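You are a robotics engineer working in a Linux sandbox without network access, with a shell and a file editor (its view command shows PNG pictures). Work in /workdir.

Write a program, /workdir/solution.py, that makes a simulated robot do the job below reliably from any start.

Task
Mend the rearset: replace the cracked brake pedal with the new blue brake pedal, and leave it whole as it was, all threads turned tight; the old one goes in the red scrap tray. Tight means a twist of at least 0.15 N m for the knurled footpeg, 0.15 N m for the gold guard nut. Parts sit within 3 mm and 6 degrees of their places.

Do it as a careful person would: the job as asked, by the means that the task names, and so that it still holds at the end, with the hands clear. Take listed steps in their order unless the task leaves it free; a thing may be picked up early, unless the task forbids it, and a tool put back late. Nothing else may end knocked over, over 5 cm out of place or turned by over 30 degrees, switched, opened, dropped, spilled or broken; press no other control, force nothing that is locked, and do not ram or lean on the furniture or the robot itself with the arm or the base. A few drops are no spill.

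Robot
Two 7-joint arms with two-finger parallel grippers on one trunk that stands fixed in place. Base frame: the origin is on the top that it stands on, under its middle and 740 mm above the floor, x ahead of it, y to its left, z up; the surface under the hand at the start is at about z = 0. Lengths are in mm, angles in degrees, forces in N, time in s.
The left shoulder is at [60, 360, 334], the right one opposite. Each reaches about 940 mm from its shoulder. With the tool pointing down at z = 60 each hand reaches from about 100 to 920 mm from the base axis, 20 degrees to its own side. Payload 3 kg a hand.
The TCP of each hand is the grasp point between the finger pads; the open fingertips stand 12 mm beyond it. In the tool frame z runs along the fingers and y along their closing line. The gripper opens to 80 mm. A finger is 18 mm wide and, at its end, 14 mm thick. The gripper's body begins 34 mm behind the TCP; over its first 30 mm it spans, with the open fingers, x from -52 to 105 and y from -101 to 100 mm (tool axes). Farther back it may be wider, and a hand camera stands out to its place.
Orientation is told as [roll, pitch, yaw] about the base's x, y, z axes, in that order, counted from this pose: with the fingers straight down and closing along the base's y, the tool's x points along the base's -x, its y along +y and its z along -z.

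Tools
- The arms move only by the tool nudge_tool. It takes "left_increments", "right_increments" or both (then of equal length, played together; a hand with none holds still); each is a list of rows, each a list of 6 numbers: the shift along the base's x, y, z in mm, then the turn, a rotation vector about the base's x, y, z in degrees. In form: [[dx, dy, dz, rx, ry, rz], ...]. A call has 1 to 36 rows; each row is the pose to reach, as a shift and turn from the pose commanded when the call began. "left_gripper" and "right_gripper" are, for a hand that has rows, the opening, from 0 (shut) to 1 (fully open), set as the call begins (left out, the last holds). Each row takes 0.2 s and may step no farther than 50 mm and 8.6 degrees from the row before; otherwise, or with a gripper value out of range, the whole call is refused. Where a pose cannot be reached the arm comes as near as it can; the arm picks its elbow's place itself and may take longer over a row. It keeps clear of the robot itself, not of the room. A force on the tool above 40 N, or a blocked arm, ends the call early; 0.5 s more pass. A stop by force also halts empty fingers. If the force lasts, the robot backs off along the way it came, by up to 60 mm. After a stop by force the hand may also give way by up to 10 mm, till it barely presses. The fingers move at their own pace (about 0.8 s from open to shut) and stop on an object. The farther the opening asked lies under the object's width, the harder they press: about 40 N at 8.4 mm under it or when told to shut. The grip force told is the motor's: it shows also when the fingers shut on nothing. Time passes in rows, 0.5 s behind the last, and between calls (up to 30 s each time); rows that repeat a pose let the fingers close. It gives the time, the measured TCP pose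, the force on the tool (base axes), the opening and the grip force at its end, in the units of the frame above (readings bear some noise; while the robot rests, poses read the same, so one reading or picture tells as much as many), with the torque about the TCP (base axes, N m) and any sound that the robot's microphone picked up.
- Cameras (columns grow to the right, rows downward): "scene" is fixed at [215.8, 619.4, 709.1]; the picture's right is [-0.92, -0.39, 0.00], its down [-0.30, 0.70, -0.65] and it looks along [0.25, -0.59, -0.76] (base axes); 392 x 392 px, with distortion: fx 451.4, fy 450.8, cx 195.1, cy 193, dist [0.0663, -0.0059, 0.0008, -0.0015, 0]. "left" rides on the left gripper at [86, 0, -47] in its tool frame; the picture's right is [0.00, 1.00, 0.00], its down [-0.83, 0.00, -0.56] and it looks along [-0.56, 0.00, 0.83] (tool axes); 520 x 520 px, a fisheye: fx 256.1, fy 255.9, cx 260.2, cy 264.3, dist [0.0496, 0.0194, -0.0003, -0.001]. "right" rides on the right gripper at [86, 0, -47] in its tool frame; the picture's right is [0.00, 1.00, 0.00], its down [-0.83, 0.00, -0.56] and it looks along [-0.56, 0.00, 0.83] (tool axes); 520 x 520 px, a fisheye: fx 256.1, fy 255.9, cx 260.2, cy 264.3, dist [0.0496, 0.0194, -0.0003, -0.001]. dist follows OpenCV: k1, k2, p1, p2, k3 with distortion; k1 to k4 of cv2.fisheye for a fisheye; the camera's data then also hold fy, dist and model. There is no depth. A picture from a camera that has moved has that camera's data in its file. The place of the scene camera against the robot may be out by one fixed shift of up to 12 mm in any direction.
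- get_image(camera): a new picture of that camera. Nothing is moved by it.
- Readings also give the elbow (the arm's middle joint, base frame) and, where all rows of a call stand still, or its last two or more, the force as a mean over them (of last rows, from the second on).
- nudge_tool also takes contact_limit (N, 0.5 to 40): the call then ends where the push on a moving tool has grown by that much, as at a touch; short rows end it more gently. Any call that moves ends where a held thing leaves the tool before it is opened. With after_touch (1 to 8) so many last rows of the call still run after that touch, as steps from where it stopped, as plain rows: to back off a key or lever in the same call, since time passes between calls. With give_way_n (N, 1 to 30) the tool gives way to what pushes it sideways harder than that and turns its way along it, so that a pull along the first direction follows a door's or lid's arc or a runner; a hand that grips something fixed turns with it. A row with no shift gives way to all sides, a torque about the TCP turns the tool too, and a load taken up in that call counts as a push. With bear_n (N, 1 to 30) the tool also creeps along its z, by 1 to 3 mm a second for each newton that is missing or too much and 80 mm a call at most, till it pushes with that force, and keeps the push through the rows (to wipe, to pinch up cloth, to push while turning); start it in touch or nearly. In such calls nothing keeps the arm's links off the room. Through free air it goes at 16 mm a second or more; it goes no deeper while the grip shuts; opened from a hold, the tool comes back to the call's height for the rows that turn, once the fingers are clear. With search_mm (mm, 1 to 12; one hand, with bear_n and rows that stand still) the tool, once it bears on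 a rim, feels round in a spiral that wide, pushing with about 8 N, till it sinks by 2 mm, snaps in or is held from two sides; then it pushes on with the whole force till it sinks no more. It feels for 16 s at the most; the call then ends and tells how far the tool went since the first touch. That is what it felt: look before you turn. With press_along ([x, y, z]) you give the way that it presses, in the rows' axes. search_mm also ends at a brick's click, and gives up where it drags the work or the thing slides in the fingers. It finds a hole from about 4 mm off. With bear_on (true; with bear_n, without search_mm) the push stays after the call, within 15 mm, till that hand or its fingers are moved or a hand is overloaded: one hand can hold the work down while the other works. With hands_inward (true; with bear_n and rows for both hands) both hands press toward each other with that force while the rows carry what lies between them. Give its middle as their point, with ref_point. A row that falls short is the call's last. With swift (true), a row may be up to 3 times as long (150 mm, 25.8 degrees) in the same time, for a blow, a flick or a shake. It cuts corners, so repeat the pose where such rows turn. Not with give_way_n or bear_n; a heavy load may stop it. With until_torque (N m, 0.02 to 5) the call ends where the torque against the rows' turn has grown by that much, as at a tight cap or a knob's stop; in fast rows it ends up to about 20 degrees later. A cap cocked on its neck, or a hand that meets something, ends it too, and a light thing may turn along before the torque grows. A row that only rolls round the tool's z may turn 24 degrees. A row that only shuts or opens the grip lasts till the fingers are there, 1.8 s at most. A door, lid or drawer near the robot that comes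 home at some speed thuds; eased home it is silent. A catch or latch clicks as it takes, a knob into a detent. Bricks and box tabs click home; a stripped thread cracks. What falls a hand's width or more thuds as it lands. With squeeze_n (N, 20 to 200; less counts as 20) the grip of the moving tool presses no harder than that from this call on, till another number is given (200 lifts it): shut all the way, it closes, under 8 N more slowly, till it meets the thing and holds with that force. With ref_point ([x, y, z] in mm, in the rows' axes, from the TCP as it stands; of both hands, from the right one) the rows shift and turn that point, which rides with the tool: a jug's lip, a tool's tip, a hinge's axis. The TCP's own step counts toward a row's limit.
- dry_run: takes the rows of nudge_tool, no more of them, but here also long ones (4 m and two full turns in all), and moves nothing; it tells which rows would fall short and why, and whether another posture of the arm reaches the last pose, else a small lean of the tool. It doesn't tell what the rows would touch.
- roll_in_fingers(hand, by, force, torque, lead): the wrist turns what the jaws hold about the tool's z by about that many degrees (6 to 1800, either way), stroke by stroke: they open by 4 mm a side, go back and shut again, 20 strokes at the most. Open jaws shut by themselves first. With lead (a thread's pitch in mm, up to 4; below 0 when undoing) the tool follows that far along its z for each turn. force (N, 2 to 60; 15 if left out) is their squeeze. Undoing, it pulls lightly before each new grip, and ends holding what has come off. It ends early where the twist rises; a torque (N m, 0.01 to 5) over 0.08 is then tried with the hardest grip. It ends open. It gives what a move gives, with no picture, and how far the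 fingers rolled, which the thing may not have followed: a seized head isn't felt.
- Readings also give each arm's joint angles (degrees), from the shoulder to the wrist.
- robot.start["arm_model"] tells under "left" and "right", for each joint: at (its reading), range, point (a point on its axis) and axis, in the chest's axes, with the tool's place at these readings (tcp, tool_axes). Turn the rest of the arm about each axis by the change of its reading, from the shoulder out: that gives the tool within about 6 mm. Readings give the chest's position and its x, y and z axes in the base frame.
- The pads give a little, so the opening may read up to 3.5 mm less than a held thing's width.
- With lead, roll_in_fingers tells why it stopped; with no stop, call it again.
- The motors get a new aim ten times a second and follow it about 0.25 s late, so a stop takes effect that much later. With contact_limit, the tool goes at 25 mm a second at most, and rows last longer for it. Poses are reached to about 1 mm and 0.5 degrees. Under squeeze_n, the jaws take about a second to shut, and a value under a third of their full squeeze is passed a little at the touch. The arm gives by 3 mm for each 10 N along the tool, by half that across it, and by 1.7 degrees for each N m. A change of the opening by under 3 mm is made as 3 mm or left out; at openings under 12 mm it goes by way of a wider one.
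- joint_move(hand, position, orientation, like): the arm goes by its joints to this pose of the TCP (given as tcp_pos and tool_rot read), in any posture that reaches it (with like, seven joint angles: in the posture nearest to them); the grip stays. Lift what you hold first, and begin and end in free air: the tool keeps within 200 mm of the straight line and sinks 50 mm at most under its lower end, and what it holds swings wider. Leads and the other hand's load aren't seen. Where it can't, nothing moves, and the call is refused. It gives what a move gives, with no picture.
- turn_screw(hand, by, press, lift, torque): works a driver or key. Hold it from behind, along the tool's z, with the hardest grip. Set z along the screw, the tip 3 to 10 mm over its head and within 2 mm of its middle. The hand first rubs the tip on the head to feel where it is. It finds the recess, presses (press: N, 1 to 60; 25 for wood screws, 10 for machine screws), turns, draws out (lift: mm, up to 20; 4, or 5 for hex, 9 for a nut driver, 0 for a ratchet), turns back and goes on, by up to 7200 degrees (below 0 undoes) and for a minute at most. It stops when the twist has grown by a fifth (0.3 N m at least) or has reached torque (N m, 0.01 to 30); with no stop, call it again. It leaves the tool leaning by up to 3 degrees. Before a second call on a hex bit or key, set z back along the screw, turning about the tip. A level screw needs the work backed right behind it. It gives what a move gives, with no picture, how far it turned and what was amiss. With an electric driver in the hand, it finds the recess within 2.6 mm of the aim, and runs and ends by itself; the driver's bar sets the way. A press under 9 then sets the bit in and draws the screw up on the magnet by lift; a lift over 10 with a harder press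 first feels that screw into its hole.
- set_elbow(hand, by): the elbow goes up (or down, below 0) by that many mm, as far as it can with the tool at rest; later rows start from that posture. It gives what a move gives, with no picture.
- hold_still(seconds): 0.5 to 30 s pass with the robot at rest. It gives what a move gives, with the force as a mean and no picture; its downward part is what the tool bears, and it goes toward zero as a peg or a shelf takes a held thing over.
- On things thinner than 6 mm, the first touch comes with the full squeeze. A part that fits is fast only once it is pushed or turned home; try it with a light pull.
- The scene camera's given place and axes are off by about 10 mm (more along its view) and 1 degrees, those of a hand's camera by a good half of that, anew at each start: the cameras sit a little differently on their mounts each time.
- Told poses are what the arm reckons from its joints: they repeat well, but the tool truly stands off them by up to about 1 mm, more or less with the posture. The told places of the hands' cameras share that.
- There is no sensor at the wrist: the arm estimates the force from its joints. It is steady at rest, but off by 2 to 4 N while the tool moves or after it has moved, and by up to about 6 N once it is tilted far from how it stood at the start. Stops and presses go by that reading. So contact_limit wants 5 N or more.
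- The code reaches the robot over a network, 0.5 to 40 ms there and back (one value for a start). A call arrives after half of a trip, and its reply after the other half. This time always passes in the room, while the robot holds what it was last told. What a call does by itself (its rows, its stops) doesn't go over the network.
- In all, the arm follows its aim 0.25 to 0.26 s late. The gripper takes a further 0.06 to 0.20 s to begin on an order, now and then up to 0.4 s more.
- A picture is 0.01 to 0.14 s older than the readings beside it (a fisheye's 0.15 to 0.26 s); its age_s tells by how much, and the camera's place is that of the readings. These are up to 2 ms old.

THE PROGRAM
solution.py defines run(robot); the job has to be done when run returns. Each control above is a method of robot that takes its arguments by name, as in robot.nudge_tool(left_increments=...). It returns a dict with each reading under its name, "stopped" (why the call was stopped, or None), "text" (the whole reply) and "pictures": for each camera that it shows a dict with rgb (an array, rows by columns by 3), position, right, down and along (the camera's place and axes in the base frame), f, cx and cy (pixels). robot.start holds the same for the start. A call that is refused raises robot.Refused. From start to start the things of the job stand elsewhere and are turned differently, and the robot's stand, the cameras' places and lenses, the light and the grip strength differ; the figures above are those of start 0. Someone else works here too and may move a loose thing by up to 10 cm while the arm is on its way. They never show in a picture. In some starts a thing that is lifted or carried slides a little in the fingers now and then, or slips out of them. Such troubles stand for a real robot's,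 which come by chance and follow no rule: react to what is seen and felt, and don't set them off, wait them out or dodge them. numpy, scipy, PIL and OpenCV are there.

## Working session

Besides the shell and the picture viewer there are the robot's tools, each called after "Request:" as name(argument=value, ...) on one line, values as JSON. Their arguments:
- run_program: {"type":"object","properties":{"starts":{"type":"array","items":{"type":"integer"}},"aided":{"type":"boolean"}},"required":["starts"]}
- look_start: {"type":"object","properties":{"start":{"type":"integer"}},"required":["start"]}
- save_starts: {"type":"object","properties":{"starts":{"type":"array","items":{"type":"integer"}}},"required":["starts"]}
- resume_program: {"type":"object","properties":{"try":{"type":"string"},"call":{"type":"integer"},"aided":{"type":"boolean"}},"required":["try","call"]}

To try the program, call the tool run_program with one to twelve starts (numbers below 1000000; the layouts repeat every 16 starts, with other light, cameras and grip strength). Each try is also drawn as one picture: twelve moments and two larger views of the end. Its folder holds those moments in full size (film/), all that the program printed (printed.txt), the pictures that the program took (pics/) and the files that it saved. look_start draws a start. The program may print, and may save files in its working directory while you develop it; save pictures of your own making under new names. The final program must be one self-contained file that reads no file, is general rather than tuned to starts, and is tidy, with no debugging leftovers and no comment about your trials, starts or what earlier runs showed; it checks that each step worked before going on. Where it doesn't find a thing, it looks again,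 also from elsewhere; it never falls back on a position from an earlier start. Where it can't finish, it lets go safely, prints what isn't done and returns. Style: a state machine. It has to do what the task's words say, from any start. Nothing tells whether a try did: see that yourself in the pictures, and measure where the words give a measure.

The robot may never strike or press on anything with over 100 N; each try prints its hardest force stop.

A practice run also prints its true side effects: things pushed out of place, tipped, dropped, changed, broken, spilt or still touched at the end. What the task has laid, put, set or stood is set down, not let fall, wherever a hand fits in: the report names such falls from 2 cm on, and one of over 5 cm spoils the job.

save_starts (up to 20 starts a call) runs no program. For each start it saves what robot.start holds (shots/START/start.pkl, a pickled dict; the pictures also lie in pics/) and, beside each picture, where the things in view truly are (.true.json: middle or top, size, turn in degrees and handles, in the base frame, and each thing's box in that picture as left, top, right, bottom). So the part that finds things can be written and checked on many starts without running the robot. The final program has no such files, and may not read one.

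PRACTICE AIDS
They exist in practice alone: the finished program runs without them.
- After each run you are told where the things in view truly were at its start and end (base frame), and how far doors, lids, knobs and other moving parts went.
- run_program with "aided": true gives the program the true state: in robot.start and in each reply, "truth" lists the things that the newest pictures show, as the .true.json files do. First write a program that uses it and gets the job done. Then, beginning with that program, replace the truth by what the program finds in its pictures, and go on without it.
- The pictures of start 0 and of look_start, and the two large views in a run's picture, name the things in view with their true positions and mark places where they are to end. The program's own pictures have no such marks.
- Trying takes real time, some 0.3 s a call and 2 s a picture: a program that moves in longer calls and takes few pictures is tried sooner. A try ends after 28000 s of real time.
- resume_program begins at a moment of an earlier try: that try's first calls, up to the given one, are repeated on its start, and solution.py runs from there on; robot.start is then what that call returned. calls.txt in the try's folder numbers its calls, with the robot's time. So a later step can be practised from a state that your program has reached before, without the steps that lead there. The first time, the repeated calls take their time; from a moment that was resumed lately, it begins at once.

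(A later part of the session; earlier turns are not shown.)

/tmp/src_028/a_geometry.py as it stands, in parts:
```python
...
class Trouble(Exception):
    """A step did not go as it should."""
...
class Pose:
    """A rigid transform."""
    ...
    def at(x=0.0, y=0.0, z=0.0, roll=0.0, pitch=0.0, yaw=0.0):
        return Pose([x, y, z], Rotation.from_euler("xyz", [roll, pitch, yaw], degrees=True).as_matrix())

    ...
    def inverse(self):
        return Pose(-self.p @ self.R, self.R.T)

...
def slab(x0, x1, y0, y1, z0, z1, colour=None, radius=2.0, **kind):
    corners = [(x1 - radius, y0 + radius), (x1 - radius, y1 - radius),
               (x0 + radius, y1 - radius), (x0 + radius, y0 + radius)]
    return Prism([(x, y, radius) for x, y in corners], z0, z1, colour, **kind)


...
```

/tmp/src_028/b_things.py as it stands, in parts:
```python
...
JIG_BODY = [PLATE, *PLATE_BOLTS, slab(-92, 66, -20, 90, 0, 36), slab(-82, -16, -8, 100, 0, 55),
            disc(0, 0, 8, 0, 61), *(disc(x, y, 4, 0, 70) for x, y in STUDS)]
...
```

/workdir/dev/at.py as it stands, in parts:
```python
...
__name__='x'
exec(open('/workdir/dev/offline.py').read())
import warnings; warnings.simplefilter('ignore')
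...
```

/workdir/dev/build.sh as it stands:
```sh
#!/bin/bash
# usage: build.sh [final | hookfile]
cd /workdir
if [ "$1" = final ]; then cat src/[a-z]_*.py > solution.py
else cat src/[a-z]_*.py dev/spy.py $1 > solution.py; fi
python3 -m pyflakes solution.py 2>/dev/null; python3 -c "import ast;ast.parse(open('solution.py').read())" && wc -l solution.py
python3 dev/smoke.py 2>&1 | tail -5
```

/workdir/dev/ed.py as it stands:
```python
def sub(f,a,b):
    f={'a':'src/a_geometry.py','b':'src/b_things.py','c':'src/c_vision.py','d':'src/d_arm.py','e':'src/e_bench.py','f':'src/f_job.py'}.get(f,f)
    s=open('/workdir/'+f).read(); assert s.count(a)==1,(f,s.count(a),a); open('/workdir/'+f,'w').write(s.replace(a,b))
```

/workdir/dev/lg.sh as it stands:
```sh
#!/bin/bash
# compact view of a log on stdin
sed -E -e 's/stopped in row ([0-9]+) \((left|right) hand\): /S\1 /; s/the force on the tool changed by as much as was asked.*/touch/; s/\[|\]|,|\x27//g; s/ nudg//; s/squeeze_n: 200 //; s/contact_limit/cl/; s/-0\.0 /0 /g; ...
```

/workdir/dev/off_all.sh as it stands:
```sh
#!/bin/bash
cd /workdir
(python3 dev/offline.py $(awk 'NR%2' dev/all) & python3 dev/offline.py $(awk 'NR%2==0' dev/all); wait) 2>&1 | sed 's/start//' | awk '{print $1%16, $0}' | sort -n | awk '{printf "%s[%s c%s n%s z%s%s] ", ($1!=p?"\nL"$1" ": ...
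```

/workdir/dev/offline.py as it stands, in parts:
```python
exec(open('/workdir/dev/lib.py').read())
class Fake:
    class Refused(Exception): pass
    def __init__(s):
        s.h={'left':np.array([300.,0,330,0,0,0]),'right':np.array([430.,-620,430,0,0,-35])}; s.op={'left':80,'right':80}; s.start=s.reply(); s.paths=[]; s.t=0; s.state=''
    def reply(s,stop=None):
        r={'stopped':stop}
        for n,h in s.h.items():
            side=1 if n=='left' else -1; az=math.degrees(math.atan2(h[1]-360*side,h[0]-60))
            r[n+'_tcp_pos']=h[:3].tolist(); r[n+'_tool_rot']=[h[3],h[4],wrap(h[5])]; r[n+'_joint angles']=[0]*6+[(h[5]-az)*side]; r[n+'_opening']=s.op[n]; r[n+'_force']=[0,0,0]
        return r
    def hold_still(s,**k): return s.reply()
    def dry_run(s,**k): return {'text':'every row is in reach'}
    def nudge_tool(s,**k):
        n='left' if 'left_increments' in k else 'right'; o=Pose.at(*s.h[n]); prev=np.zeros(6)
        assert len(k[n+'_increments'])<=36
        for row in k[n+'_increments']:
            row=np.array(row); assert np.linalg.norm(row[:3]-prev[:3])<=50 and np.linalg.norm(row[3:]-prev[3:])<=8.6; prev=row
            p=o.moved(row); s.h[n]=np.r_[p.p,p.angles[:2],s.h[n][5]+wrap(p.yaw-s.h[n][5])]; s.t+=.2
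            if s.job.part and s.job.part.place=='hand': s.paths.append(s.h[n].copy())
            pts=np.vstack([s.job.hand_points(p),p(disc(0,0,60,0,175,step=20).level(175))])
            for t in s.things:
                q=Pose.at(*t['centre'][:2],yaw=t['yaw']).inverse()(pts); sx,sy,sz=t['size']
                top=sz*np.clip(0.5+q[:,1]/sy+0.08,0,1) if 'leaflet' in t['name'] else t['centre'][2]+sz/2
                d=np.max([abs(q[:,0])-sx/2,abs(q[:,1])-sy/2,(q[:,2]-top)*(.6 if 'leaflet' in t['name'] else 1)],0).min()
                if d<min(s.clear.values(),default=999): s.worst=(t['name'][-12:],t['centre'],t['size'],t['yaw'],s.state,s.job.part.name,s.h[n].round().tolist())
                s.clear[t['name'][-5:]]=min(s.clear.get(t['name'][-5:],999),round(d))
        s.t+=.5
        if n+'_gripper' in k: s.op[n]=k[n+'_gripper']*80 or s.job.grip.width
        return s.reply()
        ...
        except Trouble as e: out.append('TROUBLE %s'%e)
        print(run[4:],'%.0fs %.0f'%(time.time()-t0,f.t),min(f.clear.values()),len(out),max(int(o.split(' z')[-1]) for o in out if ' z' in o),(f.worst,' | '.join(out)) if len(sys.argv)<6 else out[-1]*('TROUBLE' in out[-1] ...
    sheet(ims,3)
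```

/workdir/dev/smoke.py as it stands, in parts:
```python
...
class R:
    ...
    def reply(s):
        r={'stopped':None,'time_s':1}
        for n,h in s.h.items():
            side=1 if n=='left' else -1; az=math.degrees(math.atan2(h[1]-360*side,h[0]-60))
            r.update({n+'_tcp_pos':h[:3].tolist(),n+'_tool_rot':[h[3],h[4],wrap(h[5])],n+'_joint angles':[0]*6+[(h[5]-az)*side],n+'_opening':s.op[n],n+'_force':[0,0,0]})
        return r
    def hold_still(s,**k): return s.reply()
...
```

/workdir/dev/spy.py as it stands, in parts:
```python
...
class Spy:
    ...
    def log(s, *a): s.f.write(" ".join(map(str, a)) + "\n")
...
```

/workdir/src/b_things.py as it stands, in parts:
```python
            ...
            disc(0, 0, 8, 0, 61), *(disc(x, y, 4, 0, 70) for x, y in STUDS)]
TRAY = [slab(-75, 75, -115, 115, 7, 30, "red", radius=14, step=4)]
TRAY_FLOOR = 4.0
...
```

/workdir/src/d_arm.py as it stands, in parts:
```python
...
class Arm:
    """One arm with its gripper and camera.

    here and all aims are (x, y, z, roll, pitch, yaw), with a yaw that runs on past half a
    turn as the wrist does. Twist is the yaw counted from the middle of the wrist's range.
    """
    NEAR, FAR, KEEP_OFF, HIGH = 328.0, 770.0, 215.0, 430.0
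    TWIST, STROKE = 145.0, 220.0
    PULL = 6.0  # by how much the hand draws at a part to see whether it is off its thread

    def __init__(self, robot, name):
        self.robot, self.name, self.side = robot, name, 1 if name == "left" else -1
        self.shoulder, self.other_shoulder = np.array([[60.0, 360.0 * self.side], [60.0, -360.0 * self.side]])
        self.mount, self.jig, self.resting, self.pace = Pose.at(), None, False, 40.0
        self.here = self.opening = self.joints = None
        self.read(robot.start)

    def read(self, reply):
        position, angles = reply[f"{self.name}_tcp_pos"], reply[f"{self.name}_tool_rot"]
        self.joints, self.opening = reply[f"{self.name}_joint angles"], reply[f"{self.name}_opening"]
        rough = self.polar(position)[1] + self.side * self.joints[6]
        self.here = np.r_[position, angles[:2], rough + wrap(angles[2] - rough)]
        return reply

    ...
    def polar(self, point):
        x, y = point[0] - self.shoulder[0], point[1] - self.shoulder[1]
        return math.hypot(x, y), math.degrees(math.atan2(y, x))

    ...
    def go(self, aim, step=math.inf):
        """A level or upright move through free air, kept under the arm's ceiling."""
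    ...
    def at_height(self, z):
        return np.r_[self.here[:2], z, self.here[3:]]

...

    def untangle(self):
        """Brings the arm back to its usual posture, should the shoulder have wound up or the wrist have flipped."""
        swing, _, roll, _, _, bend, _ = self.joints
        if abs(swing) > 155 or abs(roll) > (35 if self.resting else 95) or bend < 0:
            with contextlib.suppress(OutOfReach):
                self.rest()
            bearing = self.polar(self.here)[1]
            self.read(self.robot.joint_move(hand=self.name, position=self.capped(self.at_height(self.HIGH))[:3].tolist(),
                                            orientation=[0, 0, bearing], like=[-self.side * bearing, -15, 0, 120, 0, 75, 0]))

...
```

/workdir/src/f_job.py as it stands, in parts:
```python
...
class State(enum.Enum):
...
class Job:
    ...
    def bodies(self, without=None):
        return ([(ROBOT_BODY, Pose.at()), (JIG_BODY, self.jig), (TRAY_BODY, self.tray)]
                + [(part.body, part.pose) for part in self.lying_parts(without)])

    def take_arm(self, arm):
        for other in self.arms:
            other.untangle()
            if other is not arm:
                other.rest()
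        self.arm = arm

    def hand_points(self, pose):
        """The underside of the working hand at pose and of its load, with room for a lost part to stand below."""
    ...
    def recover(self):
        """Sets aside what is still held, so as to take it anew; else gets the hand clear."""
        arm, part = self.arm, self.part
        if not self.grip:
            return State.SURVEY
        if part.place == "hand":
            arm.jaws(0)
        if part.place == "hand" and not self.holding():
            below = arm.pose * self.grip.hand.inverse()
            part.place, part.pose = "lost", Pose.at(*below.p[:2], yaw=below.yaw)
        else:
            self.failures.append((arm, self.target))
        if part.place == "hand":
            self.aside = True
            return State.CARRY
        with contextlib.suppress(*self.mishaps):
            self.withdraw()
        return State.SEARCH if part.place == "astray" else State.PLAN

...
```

View /tmp/m.png

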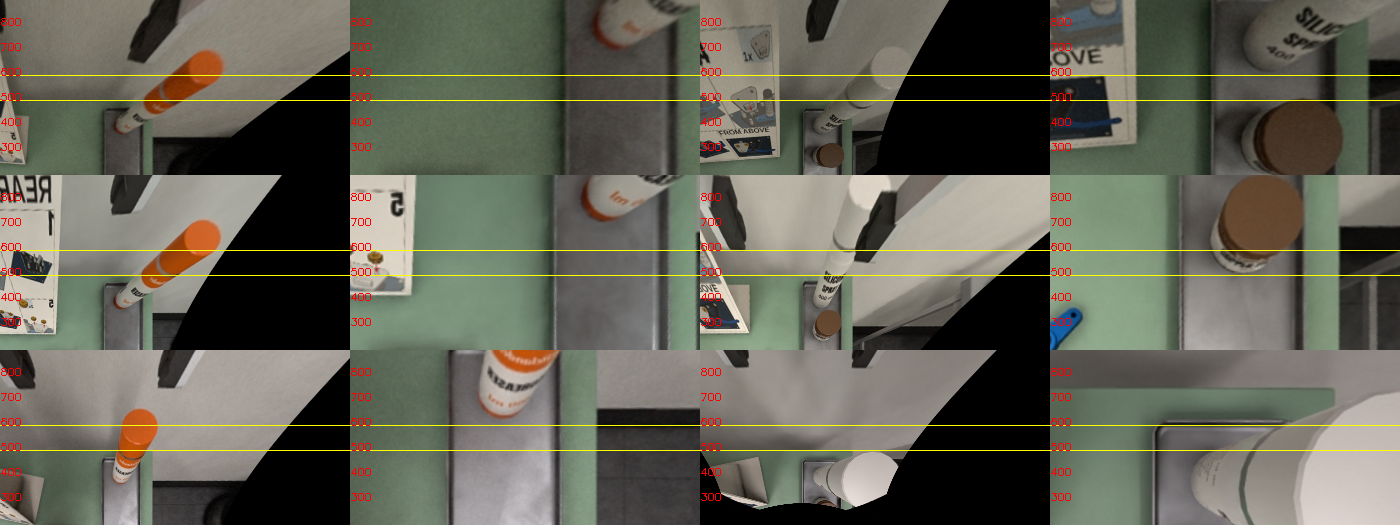

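```bash
cd /workdir && python3 - <<'E'
exec(open('dev/ed.py').read())
s=open('src/d_arm.py').read(); i=s.index('    def untangle(self):')
s=s[:i]+'''    def aloft(self, radius, bearing):
        """The aim high up at this radius and bearing from the shoulder."""
        return self.aim(Pose.at(*self.shoulder, self.HIGH, yaw=bearing) * Pose.at(radius))

    def raise_elbow(self):
        self.read(self.robot.set_elbow(hand=self.name, by=300))

    def tangled(self):
        """Whether the shoulder has wound up or the wrist has flipped."""
        swing, _, roll, _, _, bend, _ = self.joints
        return abs(swing) > 155 or abs(roll) > 95 or bend < 0

    def untangle(self):
        """Brings back the usual posture. Over mid-table and with the upper arm upright, that swings the hand least."""
        aim = self.aloft(self.UPRIGHT, -45 * self.side)
        if self.tangled():
            with contextlib.suppress(OutOfReach):
                self.go(self.at_height(self.HIGH))
                self.go(aim)
            self.raise_elbow()
        if self.tangled():
            stop = self.read(self.robot.joint_move(hand=self.name, position=aim[:3].tolist(), orientation=aim[3:].tolist(),
                                                   like=[45, 0, 0, 100, 0, 80, 0]))["stopped"]
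            if stop:
                raise Trouble(f"the {self.name} arm {stop.split(';')[0]}")

    def rest(self):
        """Up, drawn in, and round to the arm's own side."""
        if not self.resting:
            self.untangle()
            self.go(self.at_height(self.HIGH))
            self.go(self.aloft(self.DRAWN_IN, self.polar(self.here)[1]))
            self.untangle()
            self.go(self.aloft(self.DRAWN_IN, 35 * self.side))
            self.resting = True

    def get_ready(self):
        if self.resting:
            self.go(self.aloft(self.DRAWN_IN, -45 * self.side))
            self.raise_elbow()
        self.untangle()


'''
open('src/d_arm.py','w').write(s)
sub('d','''    TWIST, STROKE = 145.0, 220.0
''','''    DRAWN_IN, UPRIGHT = 450.0, 580.0  # the radii, high up, for swinging round and for an upright upper arm
    TWIST, STROKE = 145.0, 220.0
''')
sub('f','''            other.untangle()
            if other is not arm:
                other.rest()
        self.arm = arm
''','''            if other is not arm:
                other.rest()
        self.arm = arm
        arm.get_ready()
''')
sub('b','''TRAY = [slab''','''WALL = [slab(-900, 900, 570, 600, 0, 900, step=30)]
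TRAY = [slab''')
sub('f','(JIG_BODY, self.jig)','(JIG_BODY + WALL, self.jig)')
sub('f','''        if part.place == "hand":
            self.aside = True
            return State.CARRY
''','''        if part.place == "hand":
            self.aside = True
            arm.untangle()
            return State.CARRY
''')
s=open('dev/offline.py').read()
s=s.replace("    def dry_run(","    def set_elbow(s,**k): return s.reply()\n    def dry_run(").replace("            for t in s.things:\n","            s.wall=min(s.wall,600-s.job.jig.inverse()(pts)[:,1].max())\n            for t in s.things:\n").replace("class Fake:\n","class Fake:\n    wall=999\n").replace("'%.0fs %.0f'%(time.time()-t0,f.t)","'w%.0f %.0f'%(f.wall,f.t)")
open('dev/offline.py','w').write(s)
E
cat dev/smoke.py | head -20; grep -n "resume" runs/027_start12/calls.txt | head -3; head -3 runs/027_start12/calls.txt; head -4 runs/027_start12/log.txt | dev/lg.sh 200; grep -n -m1 joint_move runs/027_start12/calls.txt
cat > dev/h_unt.py <<'E'

def SETUP(job, spy):
    for a in job.arms:
        if a.tangled():
            spy.log("start", a.name, a.here, a.joints); a.rest(); a.get_ready(); a.rest()
    raise StopIteration
E
dev/build.sh dev/h_unt.py
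```

```text
"""Runs solution.py's survey on recorded pictures with a kinematic stub."""
import os,runpy,pickle,glob,cv2,numpy as np,math
os.makedirs('/tmp/smoke',exist_ok=True); os.chdir('/tmp/smoke')
S=runpy.run_path('/workdir/solution.py'); Pose,wrap=S['Pose'],S['wrap']
run='/workdir/runs/020_start34'; M=pickle.load(open(run+'/meta.pkl','rb'))
fs=sorted((f for f in glob.glob(run+'/pics/*.png') if not os.path.basename(f).startswith('000')),key=lambda f:int(os.path.basename(f).split('_')[0]))[-len(M):]
class R:
    class Refused(Exception): pass
    def __init__(s): s.h={'left':np.array([652.,185,296,0,0,0]),'right':np.array([552.,-360,365,0,0,0])}; s.op={'left':80,'right':80}; s.k=0; s.start=s.reply(); s.start['pictures']={'scene':{'rgb':np.zeros(3)}}
    def reply(s):
        r={'stopped':None,'time_s':1}
        for n,h in s.h.items():
            side=1 if n=='left' else -1; az=math.degrees(math.atan2(h[1]-360*side,h[0]-60))
            r.update({n+'_tcp_pos':h[:3].tolist(),n+'_tool_rot':[h[3],h[4],wrap(h[5])],n+'_joint angles':[0]*6+[(h[5]-az)*side],n+'_opening':s.op[n],n+'_force':[0,0,0]})
        return r
    def hold_still(s,**k): return s.reply()
    def nudge_tool(s,**k):
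        n='left' if 'left_increments' in k else 'right'; o=Pose.at(*s.h[n])
        for row in k[n+'_increments']:
            p=o.moved(np.array(row)); s.h[n]=np.r_[p.p,p.angles[:2],s.h[n][5]+wrap(p.yaw-s.h[n][5])]
1 1.6 s nudge_tool
2 2.7 s nudge_tool
3 3.6 s nudge_tool
PLAN t=351
 1 353 L 9x0 0 319 0 0 0 -> 376.2 -168.1 270.4 0.1 -48.4 -15.4 F 2.3 0.8 -1.3 op 40.7 j 114 42 -53 93 164 -33 -107 {left hand out of reach approached as fa: row 5 (row 5: joint 5 6 at its end (1 is at
 2 358 L join {position: 376.2 -168.1 430 orientation: 0 0 -59.08892408956205 like: 59.08892408956205 -15 0 120 0 75 0} -> 376.5 -167.9 430.2 0.2 0 -59.1 F 1.6 0.6 1.2 op 40.7 j 59 10 0 92 0 79 0 
 3 359 L 2x0 0 -0.2 0 0 0 -> 376.3 -168.1 430 0.2 0 -59.2 F 1.6 0.6 1.1 op 40.7 j 59 10 0 92 0 79 0 
211:211 357.8 s joint_move
1596 solution.py

SMOKE: returned early
```

Request:
resume_program(try="032_start57", call=31)

```text
start 57: the program ran to its end; ended at 71 s after 11 calls; force stops 0; side effects: none; picture: runs/033_start57/film.png
truly, at the start (base frame, mm): blue brake pedal middle [258.0, -330.0, 23.0], turned 71.0 degrees; heel guard middle [214.0, -89.0, 64.0], turned -102.0 degrees; knurled footpeg middle [176.0, -133.0, 87.0], turned -102.0 degrees; gold guard nut middle [237.0, -70.0, 66.0], turned -102.0 degrees; gold guard nut middle [232.0, -120.0, 66.0], turned -102.0 degrees; cracked brake pedal middle [164.0, -170.0, 53.0], turned -102.0 degrees; red scrap tray top [285.0, 90.0, 4.0], turned -102.0 degrees; awning silicone spray can middle [463.0, -684.0, 107.0], turned -102.0 degrees; rearset leaflet middle [503.0, -306.0, 133.0], turned -98.0 degrees; awning copper paste tin middle [345.0, -664.0, 34.0], turned -102.0 degrees; steel drip pan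 middle [292.0, -648.0, 10.0], turned -102.0 degrees; awning degreaser can middle [662.0, 255.0, 107.0], turned -102.0 degrees; red scrap tray middle [285.0, 90.0, 15.0], turned -102.0 degrees; steel drip pan middle [491.0, 291.0, 10.0], turned -102.0 degrees
truly, at the end (base frame, mm): blue brake pedal middle [258.0, -330.0, 23.0], turned 71.0 degrees; heel guard middle [214.0, -89.0, 64.0], turned -102.0 degrees; knurled footpeg middle [176.0, -133.0, 87.0], turned -102.0 degrees; gold guard nut middle [237.0, -70.0, 66.0], turned -102.0 degrees; gold guard nut middle [232.0, -120.0, 66.0], turned -102.0 degrees; cracked brake pedal middle [164.0, -170.0, 53.0], turned -102.0 degrees; red scrap tray top [285.0, 90.0, 4.0], turned -102.0 degrees; awning silicone spray can middle [463.0, -684.0, 107.0], turned -102.0 degrees; awning copper paste tin middle [345.0, -664.0, 34.0], turned -102.0 degrees; steel drip pan middle [292.0, -648.0, 10.0], turned -102.0 degrees
```

Request:
resume_program(try="029_start50", call=290)

```text
start 50: the program ran to its end; ended at 610 s after 12 calls; force stops 0; side effects: none; picture: runs/034_start50/film.png
truly, at the start (base frame, mm): blue brake pedal middle [314.0, -302.0, 23.0], turned 114.0 degrees; heel guard middle [286.0, 1.0, 64.0], turned -85.0 degrees; knurled footpeg middle [263.0, -52.0, 87.0], turned -85.0 degrees; gold guard nut middle [302.0, 26.0, 66.0], turned -85.0 degrees; gold guard nut middle [313.0, -23.0, 66.0], turned -85.0 degrees; cracked brake pedal middle [262.0, -91.0, 53.0], turned -85.0 degrees; red scrap tray top [301.0, 193.0, 4.0], turned -85.0 degrees; rearset leaflet middle [606.0, 44.0, 133.0], turned -76.0 degrees; awning silicone spray can middle [700.0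, -494.0, 107.0], turned -85.0 degrees; awning copper paste tin middle [581.0, -510.0, 34.0], turned -85.0 degrees; steel drip pan middle [526.0, -510.0, 10.0], turned -85.0 degrees; awning degreaser can middle [613.0, 462.0, 107.0], turned -85.0 degrees; red scrap tray middle [301.0, 193.0, 15.0], turned -85.0 degrees; steel drip pan middle [439.0, 446.0, 10.0], turned -85.0 degrees
truly, at the end (base frame, mm): blue brake pedal middle [314.0, -302.0, 23.0], turned 114.0 degrees; heel guard middle [487.0, -283.0, 10.0], turned -45.0 degrees; knurled footpeg middle [480.0, -150.0, 40.0], turned 15.0 degrees; gold guard nut middle [400.0, 30.0, 8.0], turned 173.0 degrees; gold guard nut middle [401.0, -270.0, 8.0], turned -82.0 degrees; cracked brake pedal middle [302.0, 192.0, 27.0], turned -174.0 degrees; red scrap tray top [301.0, 193.0, 4.0], turned -85.0 degrees; awning degreaser can middle [613.0, 462.0, 107.0], turned -85.0 degrees; awning copper paste tin middle [581.0, -510.0, 34.0], turned -85.0 degrees; awning silicone spray can middle [700.0, -494.0, 107.0], turned -85.0 degrees; steel drip pan middle [526.0, -510.0, 10.0], turned -85.0 degrees
```

Request:
resume_program(try="032_start61", call=269)

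```text
start 61: the program ran to its end; ended at 554 s after 11 calls; force stops 0; side effects: none; picture: runs/035_start61/film.png
truly, at the start (base frame, mm): blue brake pedal middle [285.0, -322.0, 23.0], turned 112.0 degrees; heel guard middle [213.0, -20.0, 64.0], turned -101.0 degrees; knurled footpeg middle [176.0, -65.0, 87.0], turned -101.0 degrees; gold guard nut middle [235.0, 0.0, 66.0], turned -101.0 degrees; gold guard nut middle [232.0, -51.0, 66.0], turned -101.0 degrees; cracked brake pedal middle [164.0, -102.0, 53.0], turned -101.0 degrees; red scrap tray top [280.0, 160.0, 4.0], turned -101.0 degrees; rearset leaflet middle [532.0, -142.0, 133.0], turned -103.0 degrees; awning degreaser can middle [654.0, 333.0, 107.0], turned -101.0 degrees; awning silicone spray can middle [474.0, -610.0, 107.0], turned -101.0 degrees; red scrap tray middle [280.0, 160.0, 15.0], turned -101.0 degrees; awning copper paste tin middle [355.0, -592.0, 34.0], turned -101.0 degrees
truly, at the end (base frame, mm): blue brake pedal middle [285.0, -322.0, 23.0], turned 112.0 degrees; heel guard middle [483.0, 205.0, 10.0], turned -30.0 degrees; knurled footpeg middle [421.0, 30.0, 40.0], turned 12.0 degrees; gold guard nut middle [360.0, -131.0, 8.0], turned -23.0 degrees; gold guard nut middle [341.0, -211.0, 8.0], turned -52.0 degrees; cracked brake pedal middle [165.0, -102.0, 53.0], turned -100.0 degrees; red scrap tray top [280.0, 160.0, 4.0], turned -101.0 degrees; awning silicone spray can middle [474.0, -610.0, 107.0], turned -101.0 degrees; awning copper paste tin middle [355.0, -592.0, 34.0], turned -101.0 degrees; steel drip pan middle [302.0, -577.0, 10.0], turned -101.0 degrees
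```

```bash
cd /workdir && for L in runs/03[345]*/log.txt; do echo $L; cat $L | dev/lg.sh 290 | sed -E 's/F [-0-9. ]+op [0-9.]+//; s/x[-0-9. ]+->/x/'; done
```

```text
runs/033_start57/log.txt
start right 246.2 -83.6 159.5 -0.2 0.3 -29.6 -74 28.5 120.4 165.2 -41.4 38 114.3
 1 49 R 8x 246.3 -83.9 430.7 -0.2 0.3 -29.6  j -78 52 147 140 -25 87 112 
 2 52 R 12x 469.8 50.3 429.3 0 0 44.7  j -30 36 95 98 -36 86 24 
 3 53 R set_ {by: 300} -> 469.8 50.2 429.3 0.1 0 44.7  j -28 13 80 100 -13 78 9 {right hand out of reach approached as f: row 1}
 4 54 R 2x 469.8 50.3 430.4 0.1 0 44.7  j -28 13 80 100 -13 78 9 
 5 56 R 5x 378 -41.7 430.4 0 -0.2 45.4  j -17 -34 50 124 26 81 -22 
 6 60 R 17x 428 -617.9 429.1 0 0 -35.4  j -59 -22 20 125 8 75 -6 
 7 64 R 17x 378.3 -41.4 430.7 -0.1 0.1 45.1  j -17 -34 50 124 26 81 -22 
 8 65 R set_ {by: 300} -> 378.8 -41.9 430.6 0 0.1 45  j 6 -24 33 125 13 76 -12 {right hand out of reach approached as f: row 1}
 9 66 R 2x 378.7 -42 430 0 0.2 45  j 6 -24 33 125 13 76 -12 
 10 67 R 2x 378.7 -42 430.1 0 0.2 45  j 6 -24 33 125 13 76 -12 
 11 71 R 17x 428.6 -618.5 429.7 0.1 -0.2 -34.7  j -32 -20 -3 125 -1 74 0 
runs/034_start50/log.txt
start left 533.1 -66.9 429.5 0.5 0.2 -179.9 163.5 -44.9 -92 83.5 -44.9 92.6 -112.4
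 1 583 L 2x 533 -67 430 0.5 0.2 -179.9  j 164 -45 -92 83 -45 93 -112 
 2 588 L 20x 470.7 -50 430.1 0 -0.1 -45.3  j 150 -16 -98 100 -16 78 11 
 3 589 L set_ {by: 300} -> 470.2 -50.4 430.3 0.1 -0.1 -45.4  j 157 -9 -108 100 -9 77 6 {left hand out of reach approached as fa: row 1}
 4 593 L join {position: 470.1219330881975 -50.12193308819758 430 orientation: 0 0 -45 like: 45 0 0 100 0 80 0} -> 470.4 -49.9 430.4 0.1 0 -44.8  j 59 3 -14 100 1 77 0 
 5 594 L 2x 470.2 -49.8 429.1 0.1 0 -44.8  j 59 3 -14 100 1 77 0 
 6 595 L 5x 378.3 42.2 430.4 -0.1 0.1 -45.2  j 58 -20 -11 125 -4 75 3 
 7 599 L 17x 428.4 617.8 430.1 -0.2 -0.1 35.1  j 18 -30 -44 125 -20 78 18 
 8 603 L 17x 378.1 41.5 429.8 0.4 -0.1 -45.1  j 58 -20 -11 125 -4 75 4 
 9 604 L set_ {by: 300} -> 378.4 41.9 429.8 0.4 -0.1 -45  j 58 -20 -11 125 -4 75 4 {left hand out of reach approached as fa: row 1}
 10 604 L 2x 378.4 41.9 429.8 0.4 -0.1 -45  j 58 -20 -11 125 -4 75 4 
 11 606 L 2x 378.5 41.7 430.6 -0.3 0.1 -45  j 58 -20 -12 125 -4 75 3 
 12 610 L 17x 427.9 617.9 430.1 0 0.2 35  j 18 -29 -44 124 -20 79 17 
runs/035_start61/log.txt
start left 240. -5.1 270.4 0.2 0. -83.6 163.8 68.6 -110.6 143.8 61.1 84 -66
 1 532 L 5x 239.7 -5.5 430 0.2 0 -83.5  j 152 74 -128 126 53 108 -69 
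 2 534 L 8x 471.3 -49.8 429.6 -0.2 0.2 -44.7  j 114 57 -105 96 55 100 -34 
 3 536 L set_ {by: 300} -> 471.1 -49.6 429.3 -0.1 0.1 -44.7  j 115 11 -76 100 11 78 -8 {left hand out of reach approached as fa: row 1}
 4 537 L 2x 470.6 -50 430.5 -0.1 0.1 -44.8  j 115 11 -76 100 11 78 -8 
 5 539 L 5x 378.5 42.3 430.3 0.2 -0.2 -45.1  j 106 -34 -49 124 -25 80 22 
 6 543 L 17x 427.9 618 429.5 -0.1 0.5 34.9  j 48 -54 -58 122 -43 94 37 
 7 546 L 17x 378.5 41.8 429.9 -0.1 -0.2 -44.9  j 106 -34 -49 124 -25 80 22 
 8 548 L set_ {by: 300} -> 378.9 41.7 430 -0.1 -0.2 -44.9  j 78 -23 -28 125 -11 76 10 {left hand out of reach approached as fa: row 1}
 9 549 L 2x 378.9 41.7 430 -0.1 -0.2 -44.9  j 78 -23 -29 125 -11 76 10 
 10 550 L 2x 378.9 41.7 430 -0.1 -0.2 -44.9  j 78 -23 -29 125 -11 76 10 
 11 554 L 17x 427.6 618.6 430.2 0.2 0.1 34.8  j 33 -38 -53 124 -30 83 25 
```

```bash
cd /workdir && python3 - <<'E'
exec(open('dev/ed.py').read())
sub('d','''        aim = self.aloft(self.UPRIGHT, -45 * self.side)
        if self.tangled():
            with contextlib.suppress(OutOfReach):
                self.go(self.at_height(self.HIGH))
                self.go(aim)
            self.raise_elbow()
        if self.tangled():
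            stop = self.read(self.robot.joint_move(hand=self.name, position=aim[:3].tolist(), orientation=aim[3:].tolist(),
                                                   like=[45, 0, 0, 100, 0, 80, 0]))["stopped"]
            if stop:
                raise Trouble(f"the {self.name} arm {stop.split(';')[0]}")
''','''        if not self.tangled():
            return
        aim = self.aloft(self.UPRIGHT, -45 * self.side)
        with contextlib.suppress(OutOfReach):
            self.go(self.at_height(self.HIGH))
            self.go(aim)
        self.raise_elbow()
        stop = self.read(self.robot.joint_move(hand=self.name, position=aim[:3].tolist(), orientation=aim[3:].tolist(),
                                               like=[45, 0, 0, 100, 0, 80, 0]))["stopped"]
        if stop:
            raise Trouble(f"the {self.name} arm {stop.split(';')[0]}")
''')
s=open('dev/smoke.py').read().replace("    def hold_still(s,**k): return s.reply()\n","    def hold_still(s,**k): return s.reply()\n    set_elbow=hold_still\n"); open('dev/smoke.py','w').write(s)
E
dev/build.sh dev/h_unt.py; dev/off_all.sh
```

```text
1596 solution.py

SMOKE: returned early
 L0 [w223 c22 n10 z142] [w223 c10 n10 z139]  L1 [w202 c7 n11 z173] [w203 c7 n11 z173] [w204 c7 n11 z173]  L2 [w255 c19 n10 z139] [w255 c19 n10 z139] [w255 c19 n10 z139]  L3 [w263 c17 n10 z139] [w264 c17 n10 z139]  L4 [w195 c9 n10 z142] [w195 c9 n10 z142]  L5 [w211 c16 n11 z279] [w220 c16 n11 z256] [w220 c16 n11 z256]  L6 [w209 c21 n10 z142] [w209 c15 n10 z142]  L7 [w169 c6 n10 z189] [w169 c6 n10 z189]  L8 [w243 c15 n10 z139] [w244 c15 n10 z139]  L9 [w96 c13 n11 z256] [w92 c19 n11 z256]  L10 [w246 c4 n11 z142]  L11 [w196 c14 n10 z216]  L12 [w242 c18 n11 z139] [w243 c18 n11 z139]  L13 [w261 c10 n10 z202] [w261 c10 n10 z202]  L14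 [w183 c-1 n10 z216] [w183 c-1 n10 z142]  L15 [w231 c17 n10 z139] 
```

Request:
resume_program(try="027_start12", call=209)

```text
start 12: the program ran to its end; ended at 376 s after 11 calls; force stops 0; side effects: none; picture: runs/036_start12/film.png
truly, at the start (base frame, mm): blue brake pedal middle [247.0, -279.0, 23.0], turned -29.0 degrees; heel guard middle [272.0, 55.0, 64.0], turned -94.0 degrees; knurled footpeg middle [240.0, 6.0, 87.0], turned -94.0 degrees; gold guard nut middle [292.0, 76.0, 66.0], turned -94.0 degrees; gold guard nut middle [294.0, 26.0, 66.0], turned -94.0 degrees; cracked brake pedal middle [233.0, -32.0, 53.0], turned -94.0 degrees; red scrap tray top [318.0, 241.0, 4.0], turned -94.0 degrees; rearset leaflet middle [562.0, -144.0, 133.0], turned -84.0 degrees; awning silicone spray can middle [598.0, -502.0, 107.0], turned -94.0 degrees; awning copper paste tin middle [478.0, -498.0, 34.0], turned -94.0 degrees; awning degreaser can middle [670.0, 455.0, 107.0], turned -94.0 degrees; steel drip pan middle [424.0, -489.0, 10.0], turned -94.0 degrees; red scrap tray middle [318.0, 241.0, 15.0], turned -94.0 degrees; steel drip pan middle [496.0, 468.0, 10.0], turned -94.0 degrees
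truly, at the end (base frame, mm): blue brake pedal middle [247.0, -279.0, 23.0], turned -29.0 degrees; heel guard middle [272.0, 55.0, 64.0], turned -94.0 degrees; knurled footpeg middle [383.0, -170.0, 40.0], turned 143.0 degrees; gold guard nut middle [292.0, 76.0, 66.0], turned -94.0 degrees; gold guard nut middle [294.0, 26.0, 66.0], turned -94.0 degrees; cracked brake pedal middle [233.0, -32.0, 53.0], turned -94.0 degrees; red scrap tray top [318.0, 241.0, 4.0], turned -94.0 degrees; awning silicone spray can middle [598.0, -502.0, 107.0], turned -94.0 degrees; awning copper paste tin middle [478.0, -498.0, 34.0], turned -94.0 degrees; awning degreaser can middle [670.0, 455.0, 107.0], turned -94.0 degrees; steel drip pan middle [424.0, -489.0, 10.0], turned -94.0 degrees
```

```bash
cd /workdir && for L in runs/036*/log.txt; do echo $L; cat $L | head -6 | dev/lg.sh 290 | sed -E 's/F [-0-9. ]+op [0-9.]+//; s/x[-0-9. ]+->/x/'; done; python3 dev/show.py 032_start59:335:heel:0,1,2,3:260
```

```text
runs/036_start12/log.txt
start left 375.7 -169.5 111. -0.2 -48.1 -14.7 99.9 50.4 -25.7 101.6 115.5 -28.2 -51.3
 1 353 L 9x 376.4 -168.1 270.9 0.1 -48.4 -15.3  j 114 42 -53 93 164 -33 -107 {left hand out of reach approached as fa: row 5 (row 5: joint 5 6 at its end (1 is at the shoulder); short by 40 mm and 0 degre}
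 2 354 L set_ {by: 300} -> 376.5 -168.1 270.7 0.1 -48.4 -15.3  j 114 42 -53 93 164 -33 -107 {left hand out of reach approached as fa: row 1}
 3 358 L join {position: 470.1219330881975 -50.12193308819758 430 orientation: 0 0 -45 like: 45 0 0 100 0 80 0} -> 469.9 -49.6 429.7 -0.1 -0.2 -44.9  j 50 3 -5 100 0 76 0 
 4 359 L 2x 469.6 -49.9 430.7 -0.2 -0.1 -44.9  j 50 3 -5 100 0 77 0 
 5 361 L 5x 378.6 42.1 429.1 0.2 0.2 -45  j 43 -20 2 125 0 75 0 
```

View /tmp/m.png

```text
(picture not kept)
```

```bash
cd /workdir && dev/build.sh final && rm -rf /tmp/src_037 && cp -r src /tmp/src_037 && ls dev && cat dev/h_drop.py && grep -h -A2 "^CARRY heel" runs/03[2]*/log.txt runs/029*/log.txt | grep -o "\-> \[[^]]*\]" | awk 'NR%2==1{printf "%s ", $4}'
```

```text
1515 solution.py
smoke ok
all
all16
at.py
ba.py
base.py
build.sh
drops.py
e2e.py
ed.py
h_drop.py
h_resume.py
h_unt.py
lg.sh
lib.py
maps.py
mc.py
mkresume.py
mont.py
motion.py
off_all.sh
offline.py
pm.py
rec.py
see.py
show.py
slides.py
smoke.py
spy.py
story.py
vis.py
LIMIT = 2200
def SETUP(job, spy):
    import random
    rnd = random.Random(int(spy.start["pictures"]["scene"]["rgb"].sum()))
    peg, n1, n2, g, old, new = job.parts
    job.errands = [(peg, "table"), (peg, "jig"), (n1, "table"), (n1, "jig"), (n2, "table"), (g, "table"), (g, "jig"), (old, "tray"), (new, "jig")]
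    plan = set(job.errands) - {(n2, "table")}; job.ATTEMPTS = 10000; last = [0, None]
    for arm in job.arms:
        def freely(aims, arm=arm, plain=arm.play_freely):
            key = job.errands and job.errands[0]
            if spy.state == "carry" and key in plan and not job.aside and (np.linalg.norm(aims[-1][:2] - arm.here[:2]) > 40 or rnd.random() < 0.25):
                plan.discard(key); k = rnd.randint(1, len(aims))
                plain(aims[:k])
                arm.play(aims[k - 1:k + 1], **{arm.name + "_gripper": (job.grip.width + 20) / 80}); arm.jaws(0)
                spy.log("DROP", job.part.name, arm.here.round(), "jig", job.jig.inverse()(arm.here[:3]).round())
                last[:] = job.attempts, job.part
                raise Trouble("-")
            plain(aims)
        arm.play_freely = freely
    carry, planning = job.carry, job.plan
    def carry2():
        if job.errands[0][1] == "jig" and job.errands[0] not in plan and job.part is not new and not job.aside: job.errands[0] = (job.part, "table")
        return carry()
    def plan2():
        if last[1] and job.attempts > last[0] + 16 and job.part is last[1]:
            spy.log("FAILED", job.part.name); print("FAILED", job.part.name)
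            job.errands = [e for e in job.errands if e[0] is not last[1]]; last[1] = None
        return planning()
    job.carry, job.plan, job.inspect = carry2, plan2, lambda: State.DONE
101.3] 111.5] 125.6] 126.0] 100.5] 121.3] 111.1] 195.8] 111.8] 111.0] 110.7] 120.9] 101.4] 111.3] 111.6] 110.0] 101.8] 111.2] 110.0] 151.0] 101.4] 110.1] 101.8] 111.3] 101.2] 110.3] 
```

```bash
cd /workdir && sed -n '/^class Guard/,/^def pedal_shape/p' /tmp/src_024/b_things.py; for L in runs/02[1-6]*/log.txt; do awk -v f=$L '/T heel/{t=$0; sub(/.*tilt /,"",t); tilt=t+0} /^GRASP heel/{g=(tilt>120)} /^(LIFT|TROUBLE)/{if(g) print f, NR, tilt, $0; g=0}' $L; done | cut -c1-120 | awk '{k=$1; c[k]++; if(c[k]<=5) print}'; for L in runs/02[15]*/log.txt; do awk -v f=$L '/^DROP heel/{d=$0; n=0} /T heel/{if(d!=""&&++n==3){t=$0; sub(/ inhand.*/,"",t); print substr(f,6,11), d, t; d=""}}' $L; done | dev/lg.sh 150
```

```text
class Guard(Part):
    outline = [(-11.7, 46.4, 16.8), (-11.9, -1.5, 11.7), (12.2, -3.5, 11.7), (40.8, 51.0, 13.1)]
    shape = [Prism(outline, 0, 4.5, "grey", shiny=True),
             disc(-10, 43, 3.4, 4.4, 4.5, step=0.5), disc(40, 49, 3.4, 4.4, 4.5, step=0.5)]
    rests = [(shape, headings()), (shape, headings(Pose.at(z=19.8, roll=-166)))]
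    body, tipping = [Prism(outline, 0, 5), slab(-16, 16, -6, 6, 5, 19)], 76.0
    grips = [Grip(Pose.at(z=19, yaw=yaw), 11.3) for yaw in (0, 180)]
    pinches = (grips + [Grip(Pose.at(z=19, yaw=yaw), 11.3, cost=200) for yaw in (-28, 28, 152, 208)]
               + [Grip(Pose.at(1, 5, 2, yaw=yaw), 58.0, cost=300) for yaw in (78.5, 258.5)])
    entry, probes = 70.0, [(0, 0, 0), (0.8, 0, 0), (-0.8, 0, 0), (0, 0.8, 0), (0, -0.8, 0)]

    def settled(self, planned, met):
        """The pads square up its flat fin."""
        square = 180 * round(planned.yaw / 180)
        return Pose.at(met.p[0], 0, met.p[2], *met.angles[:2], square) if abs(planned.yaw - square) < 45 else met


def pedal_shape(colour):
runs/025_start2/log.txt 682 166 TROUBLE the jaws shut to 0.0 mm on the heel guard
runs/025_start2/log.txt 759 0 LIFT heel guard t=842
runs/025_start2/log.txt 804 166 TROUBLE the jaws shut to 0.0 mm on the heel guard
runs/025_start2/log.txt 839 166 TROUBLE the jaws shut to 53.8 mm on the heel guard
runs/025_start3/log.txt 1179 159 TROUBLE the jaws shut to 0.0 mm on the heel guard
runs/025_start3/log.txt 1215 0 LIFT heel guard t=1472
runs/025_start3/log.txt 1276 166 TROUBLE the jaws shut to 0.0 mm on the heel guard
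runs/025_start8/log.txt 797 174 TROUBLE the jaws shut to 0.0 mm on the heel guard
runs/025_start8/log.txt 827 174 TROUBLE the jaws shut to 0.0 mm on the heel guard
025_start0/ DROP heel guard 517. 178. 149. -0. 0. -64. jig -277. 231. 149. T heel 522 145 10 -68 tilt 0 0 19
025_start0/ DROP heel guard 520. 189. 98. -0. -1. -28. jig -289. 231. 98. T heel 545 203 10 -27 tilt 0 0 19
025_start2/ DROP heel guard 450. -165. 111. 0. 0. 54. jig 130. 175. 111. T heel 414 -230 5 -18 tilt 166 -14 23
025_start3/ DROP heel guard 242. 8. 141. -0. -0. -91. jig -64. 2. 141. T heel 267 -6 64 -91 tilt 0 54 73
025_start3/ DROP heel guard 243. 8. 141. 0. 0. -91. jig -64. 4. 141. T heel 175 -107 10 -93 tilt 159 -13 33
025_start5/ DROP heel guard 331. -51. 142. -0. -0. 44. jig 70. 111. 142. T heel 358 -65 33 -132 tilt 14 11 56
025_start5/ DROP heel guard 318. -26. 142. 0. 1. 52. jig 46. 98. 142. T heel 304 -101 16 -120 tilt 8 -1 33
025_start8/ DROP heel guard 426. 138. 102. -0. 0. -21. jig -210. 191. 101. T heel 454 135 10 -11 tilt 0 0 19
025_start8/ DROP heel guard 274. -16. 111. 0. -0. -77. jig -71. 25. 111. T heel 373 -3 8 -23 tilt 174 -6 21
```

```bash
cd /workdir && L=runs/025_start2/log.txt; for n in 682 804 839; do head -$n $L | grep -E " = |T heel" | tail -2 | dev/lg.sh 130; sed -n "$((n-2)),$((n+1))p" $L | dev/lg.sh 150; echo; done; L=runs/025_start3/log.txt; for n in 1276; do head -$n $L | grep -E " = |T heel" | tail -2 | dev/lg.sh 130; sed -n "$((n-2)),$((n+1))p" $L | dev/lg.sh 150; echo; done
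```

```text
 = right heel guard astray pose 407.65 -205.05 19.8 -166 0 -17.3 grip 1 4.58 0.32 -180 -55.73 -101.5 goal 580 -350 0 0 0 -30 table
 T heel 414 -230 5 -18 tilt 166 -14 23 inhand -248.8 -31.3 -249.1 26.6
 433 769 R 8x0.3 -0.2 -8 -0.2 -0.2 0 {cl: 9} -> 407.4 -209.6 18.9 -3.4 41.7 81.6 F -1 -3.2 2 op 76 j 6 31 27 136 -54 62 -3 
 434 771 R 1x0 0 0 0 0 0 {gripper: 0} -> 407.5 -209.4 19 -3.5 42 81.6 F -2.3 -2.5 0.5 op 0 j 6 31 27 136 -54 62 -3 
TROUBLE the jaws shut to 0 mm on the heel guard
 T heel 412 -269 5 -32 tilt 166 -14 23 inhand -34. -10.1 -50.1 -113.6

 = right heel guard astray pose 337.82 -265.87 19.8 -166 0 -152.6 grip 1 4.58 0.32 -180 -55.73 -101.5 goal 337.86 -265.93 20.35 -1
 T heel 317 -253 5 -153 tilt 166 -14 23 inhand -301.7 235.4 -426. -118.1
 496 891 R 7x-0.6 -0.2 -7.5 -0.1 -0.1 0.1 {cl: 9} -> 334.9 -263.1 18.1 -3.6 41.4 -54 F -0.6 -3.5 0.7 op 75.9 j -15 21 19 154 41 41 18 
 497 892 R 1x0 0 0 0 0 0 {gripper: 0} -> 334.8 -262.7 18.9 -3.6 41.4 -54 F -1.9 -2 -0.7 op 0 j -15 21 19 154 41 41 18 
TROUBLE the jaws shut to 0 mm on the heel guard
 T heel 296 -230 5 -147 tilt 166 -14 23 inhand -27.8 -9.4 -43.7 -93

 = right heel guard astray pose 317.85 -241.24 19.8 -166 0 -147.08 grip 1 4.58 0.32 -180 -55.73 -101.5 goal 337.86 -265.93 20.35 -
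 T heel 296 -230 5 -147 tilt 166 -14 23 inhand -335.4 243.1 -422.8 -111.9
 518 940 R 8x-0.2 0.2 -8.1 0.2 -0.1 0 {cl: 9} -> 315.3 -238.3 18.7 -3.5 41.6 -48.3 F -2.2 -3.8 -0.9 op 75.9 j -13 21 22 155 40 40 18 
 519 942 R 1x0 0 0 0 0 0 {gripper: 0} -> 315.4 -238.4 18.7 -3.5 41.6 -48.3 F -2.7 -4.3 -0.1 op 53.8 j -13 21 22 155 40 40 18 
TROUBLE the jaws shut to 53.8 mm on the heel guard
 T heel 289 -223 5 -148 tilt 166 -14 24 inhand -12.6 -7.6 -30.1 -99.7

 = right heel guard astray pose 149.03 -119.5 25.27 -159.44 -0.04 -22.94 grip 1 2.54 -4.55 -180 -50.17 -101.5 aside goal 354.26 -3
 T heel 152 -138 6 -20 tilt 166 -14 26 inhand -506.1 233.4 -423.3 15.2
 908 1543 R 8x-0.4 -0.5 -8.7 -0.1 0 0 {cl: 9} -> 148 -123.4 28 -4.6 29.8 75.5 F -1.5 1.2 0.9 op 76.2 j 100 14 -24 160 2 36 -3 
 909 1545 R 1x0 0 0 0 0 0 {gripper: 0} -> 148.1 -123.1 28.3 -4.6 29.8 75.5 F -2 1.2 1 op 0 j 100 14 -24 160 2 36 -3 
TROUBLE the jaws shut to 0 mm on the heel guard
 T heel 150 -181 5 -20 tilt 166 -14 23 inhand -36.7 -12.4 -49. -95.5
```

```bash
cd /workdir && dev/build.sh final && wc -l solution.py && diff <(cat src/a_geometry.py src/b_things.py src/c_vision.py src/d_arm.py src/e_bench.py src/f_job.py) <(cat /tmp/src_037/a_geometry.py /tmp/src_037/b_things.py /tmp/src_037/c_vision.py /tmp/src_037/d_arm.py /tmp/src_037/e_bench.py /tmp/src_037/f_job.py) && echo same; ls
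```

```text
1515 solution.py
smoke ok
1515 solution.py
same
dev
pics
runs
shots
solution.py
src
start0
```

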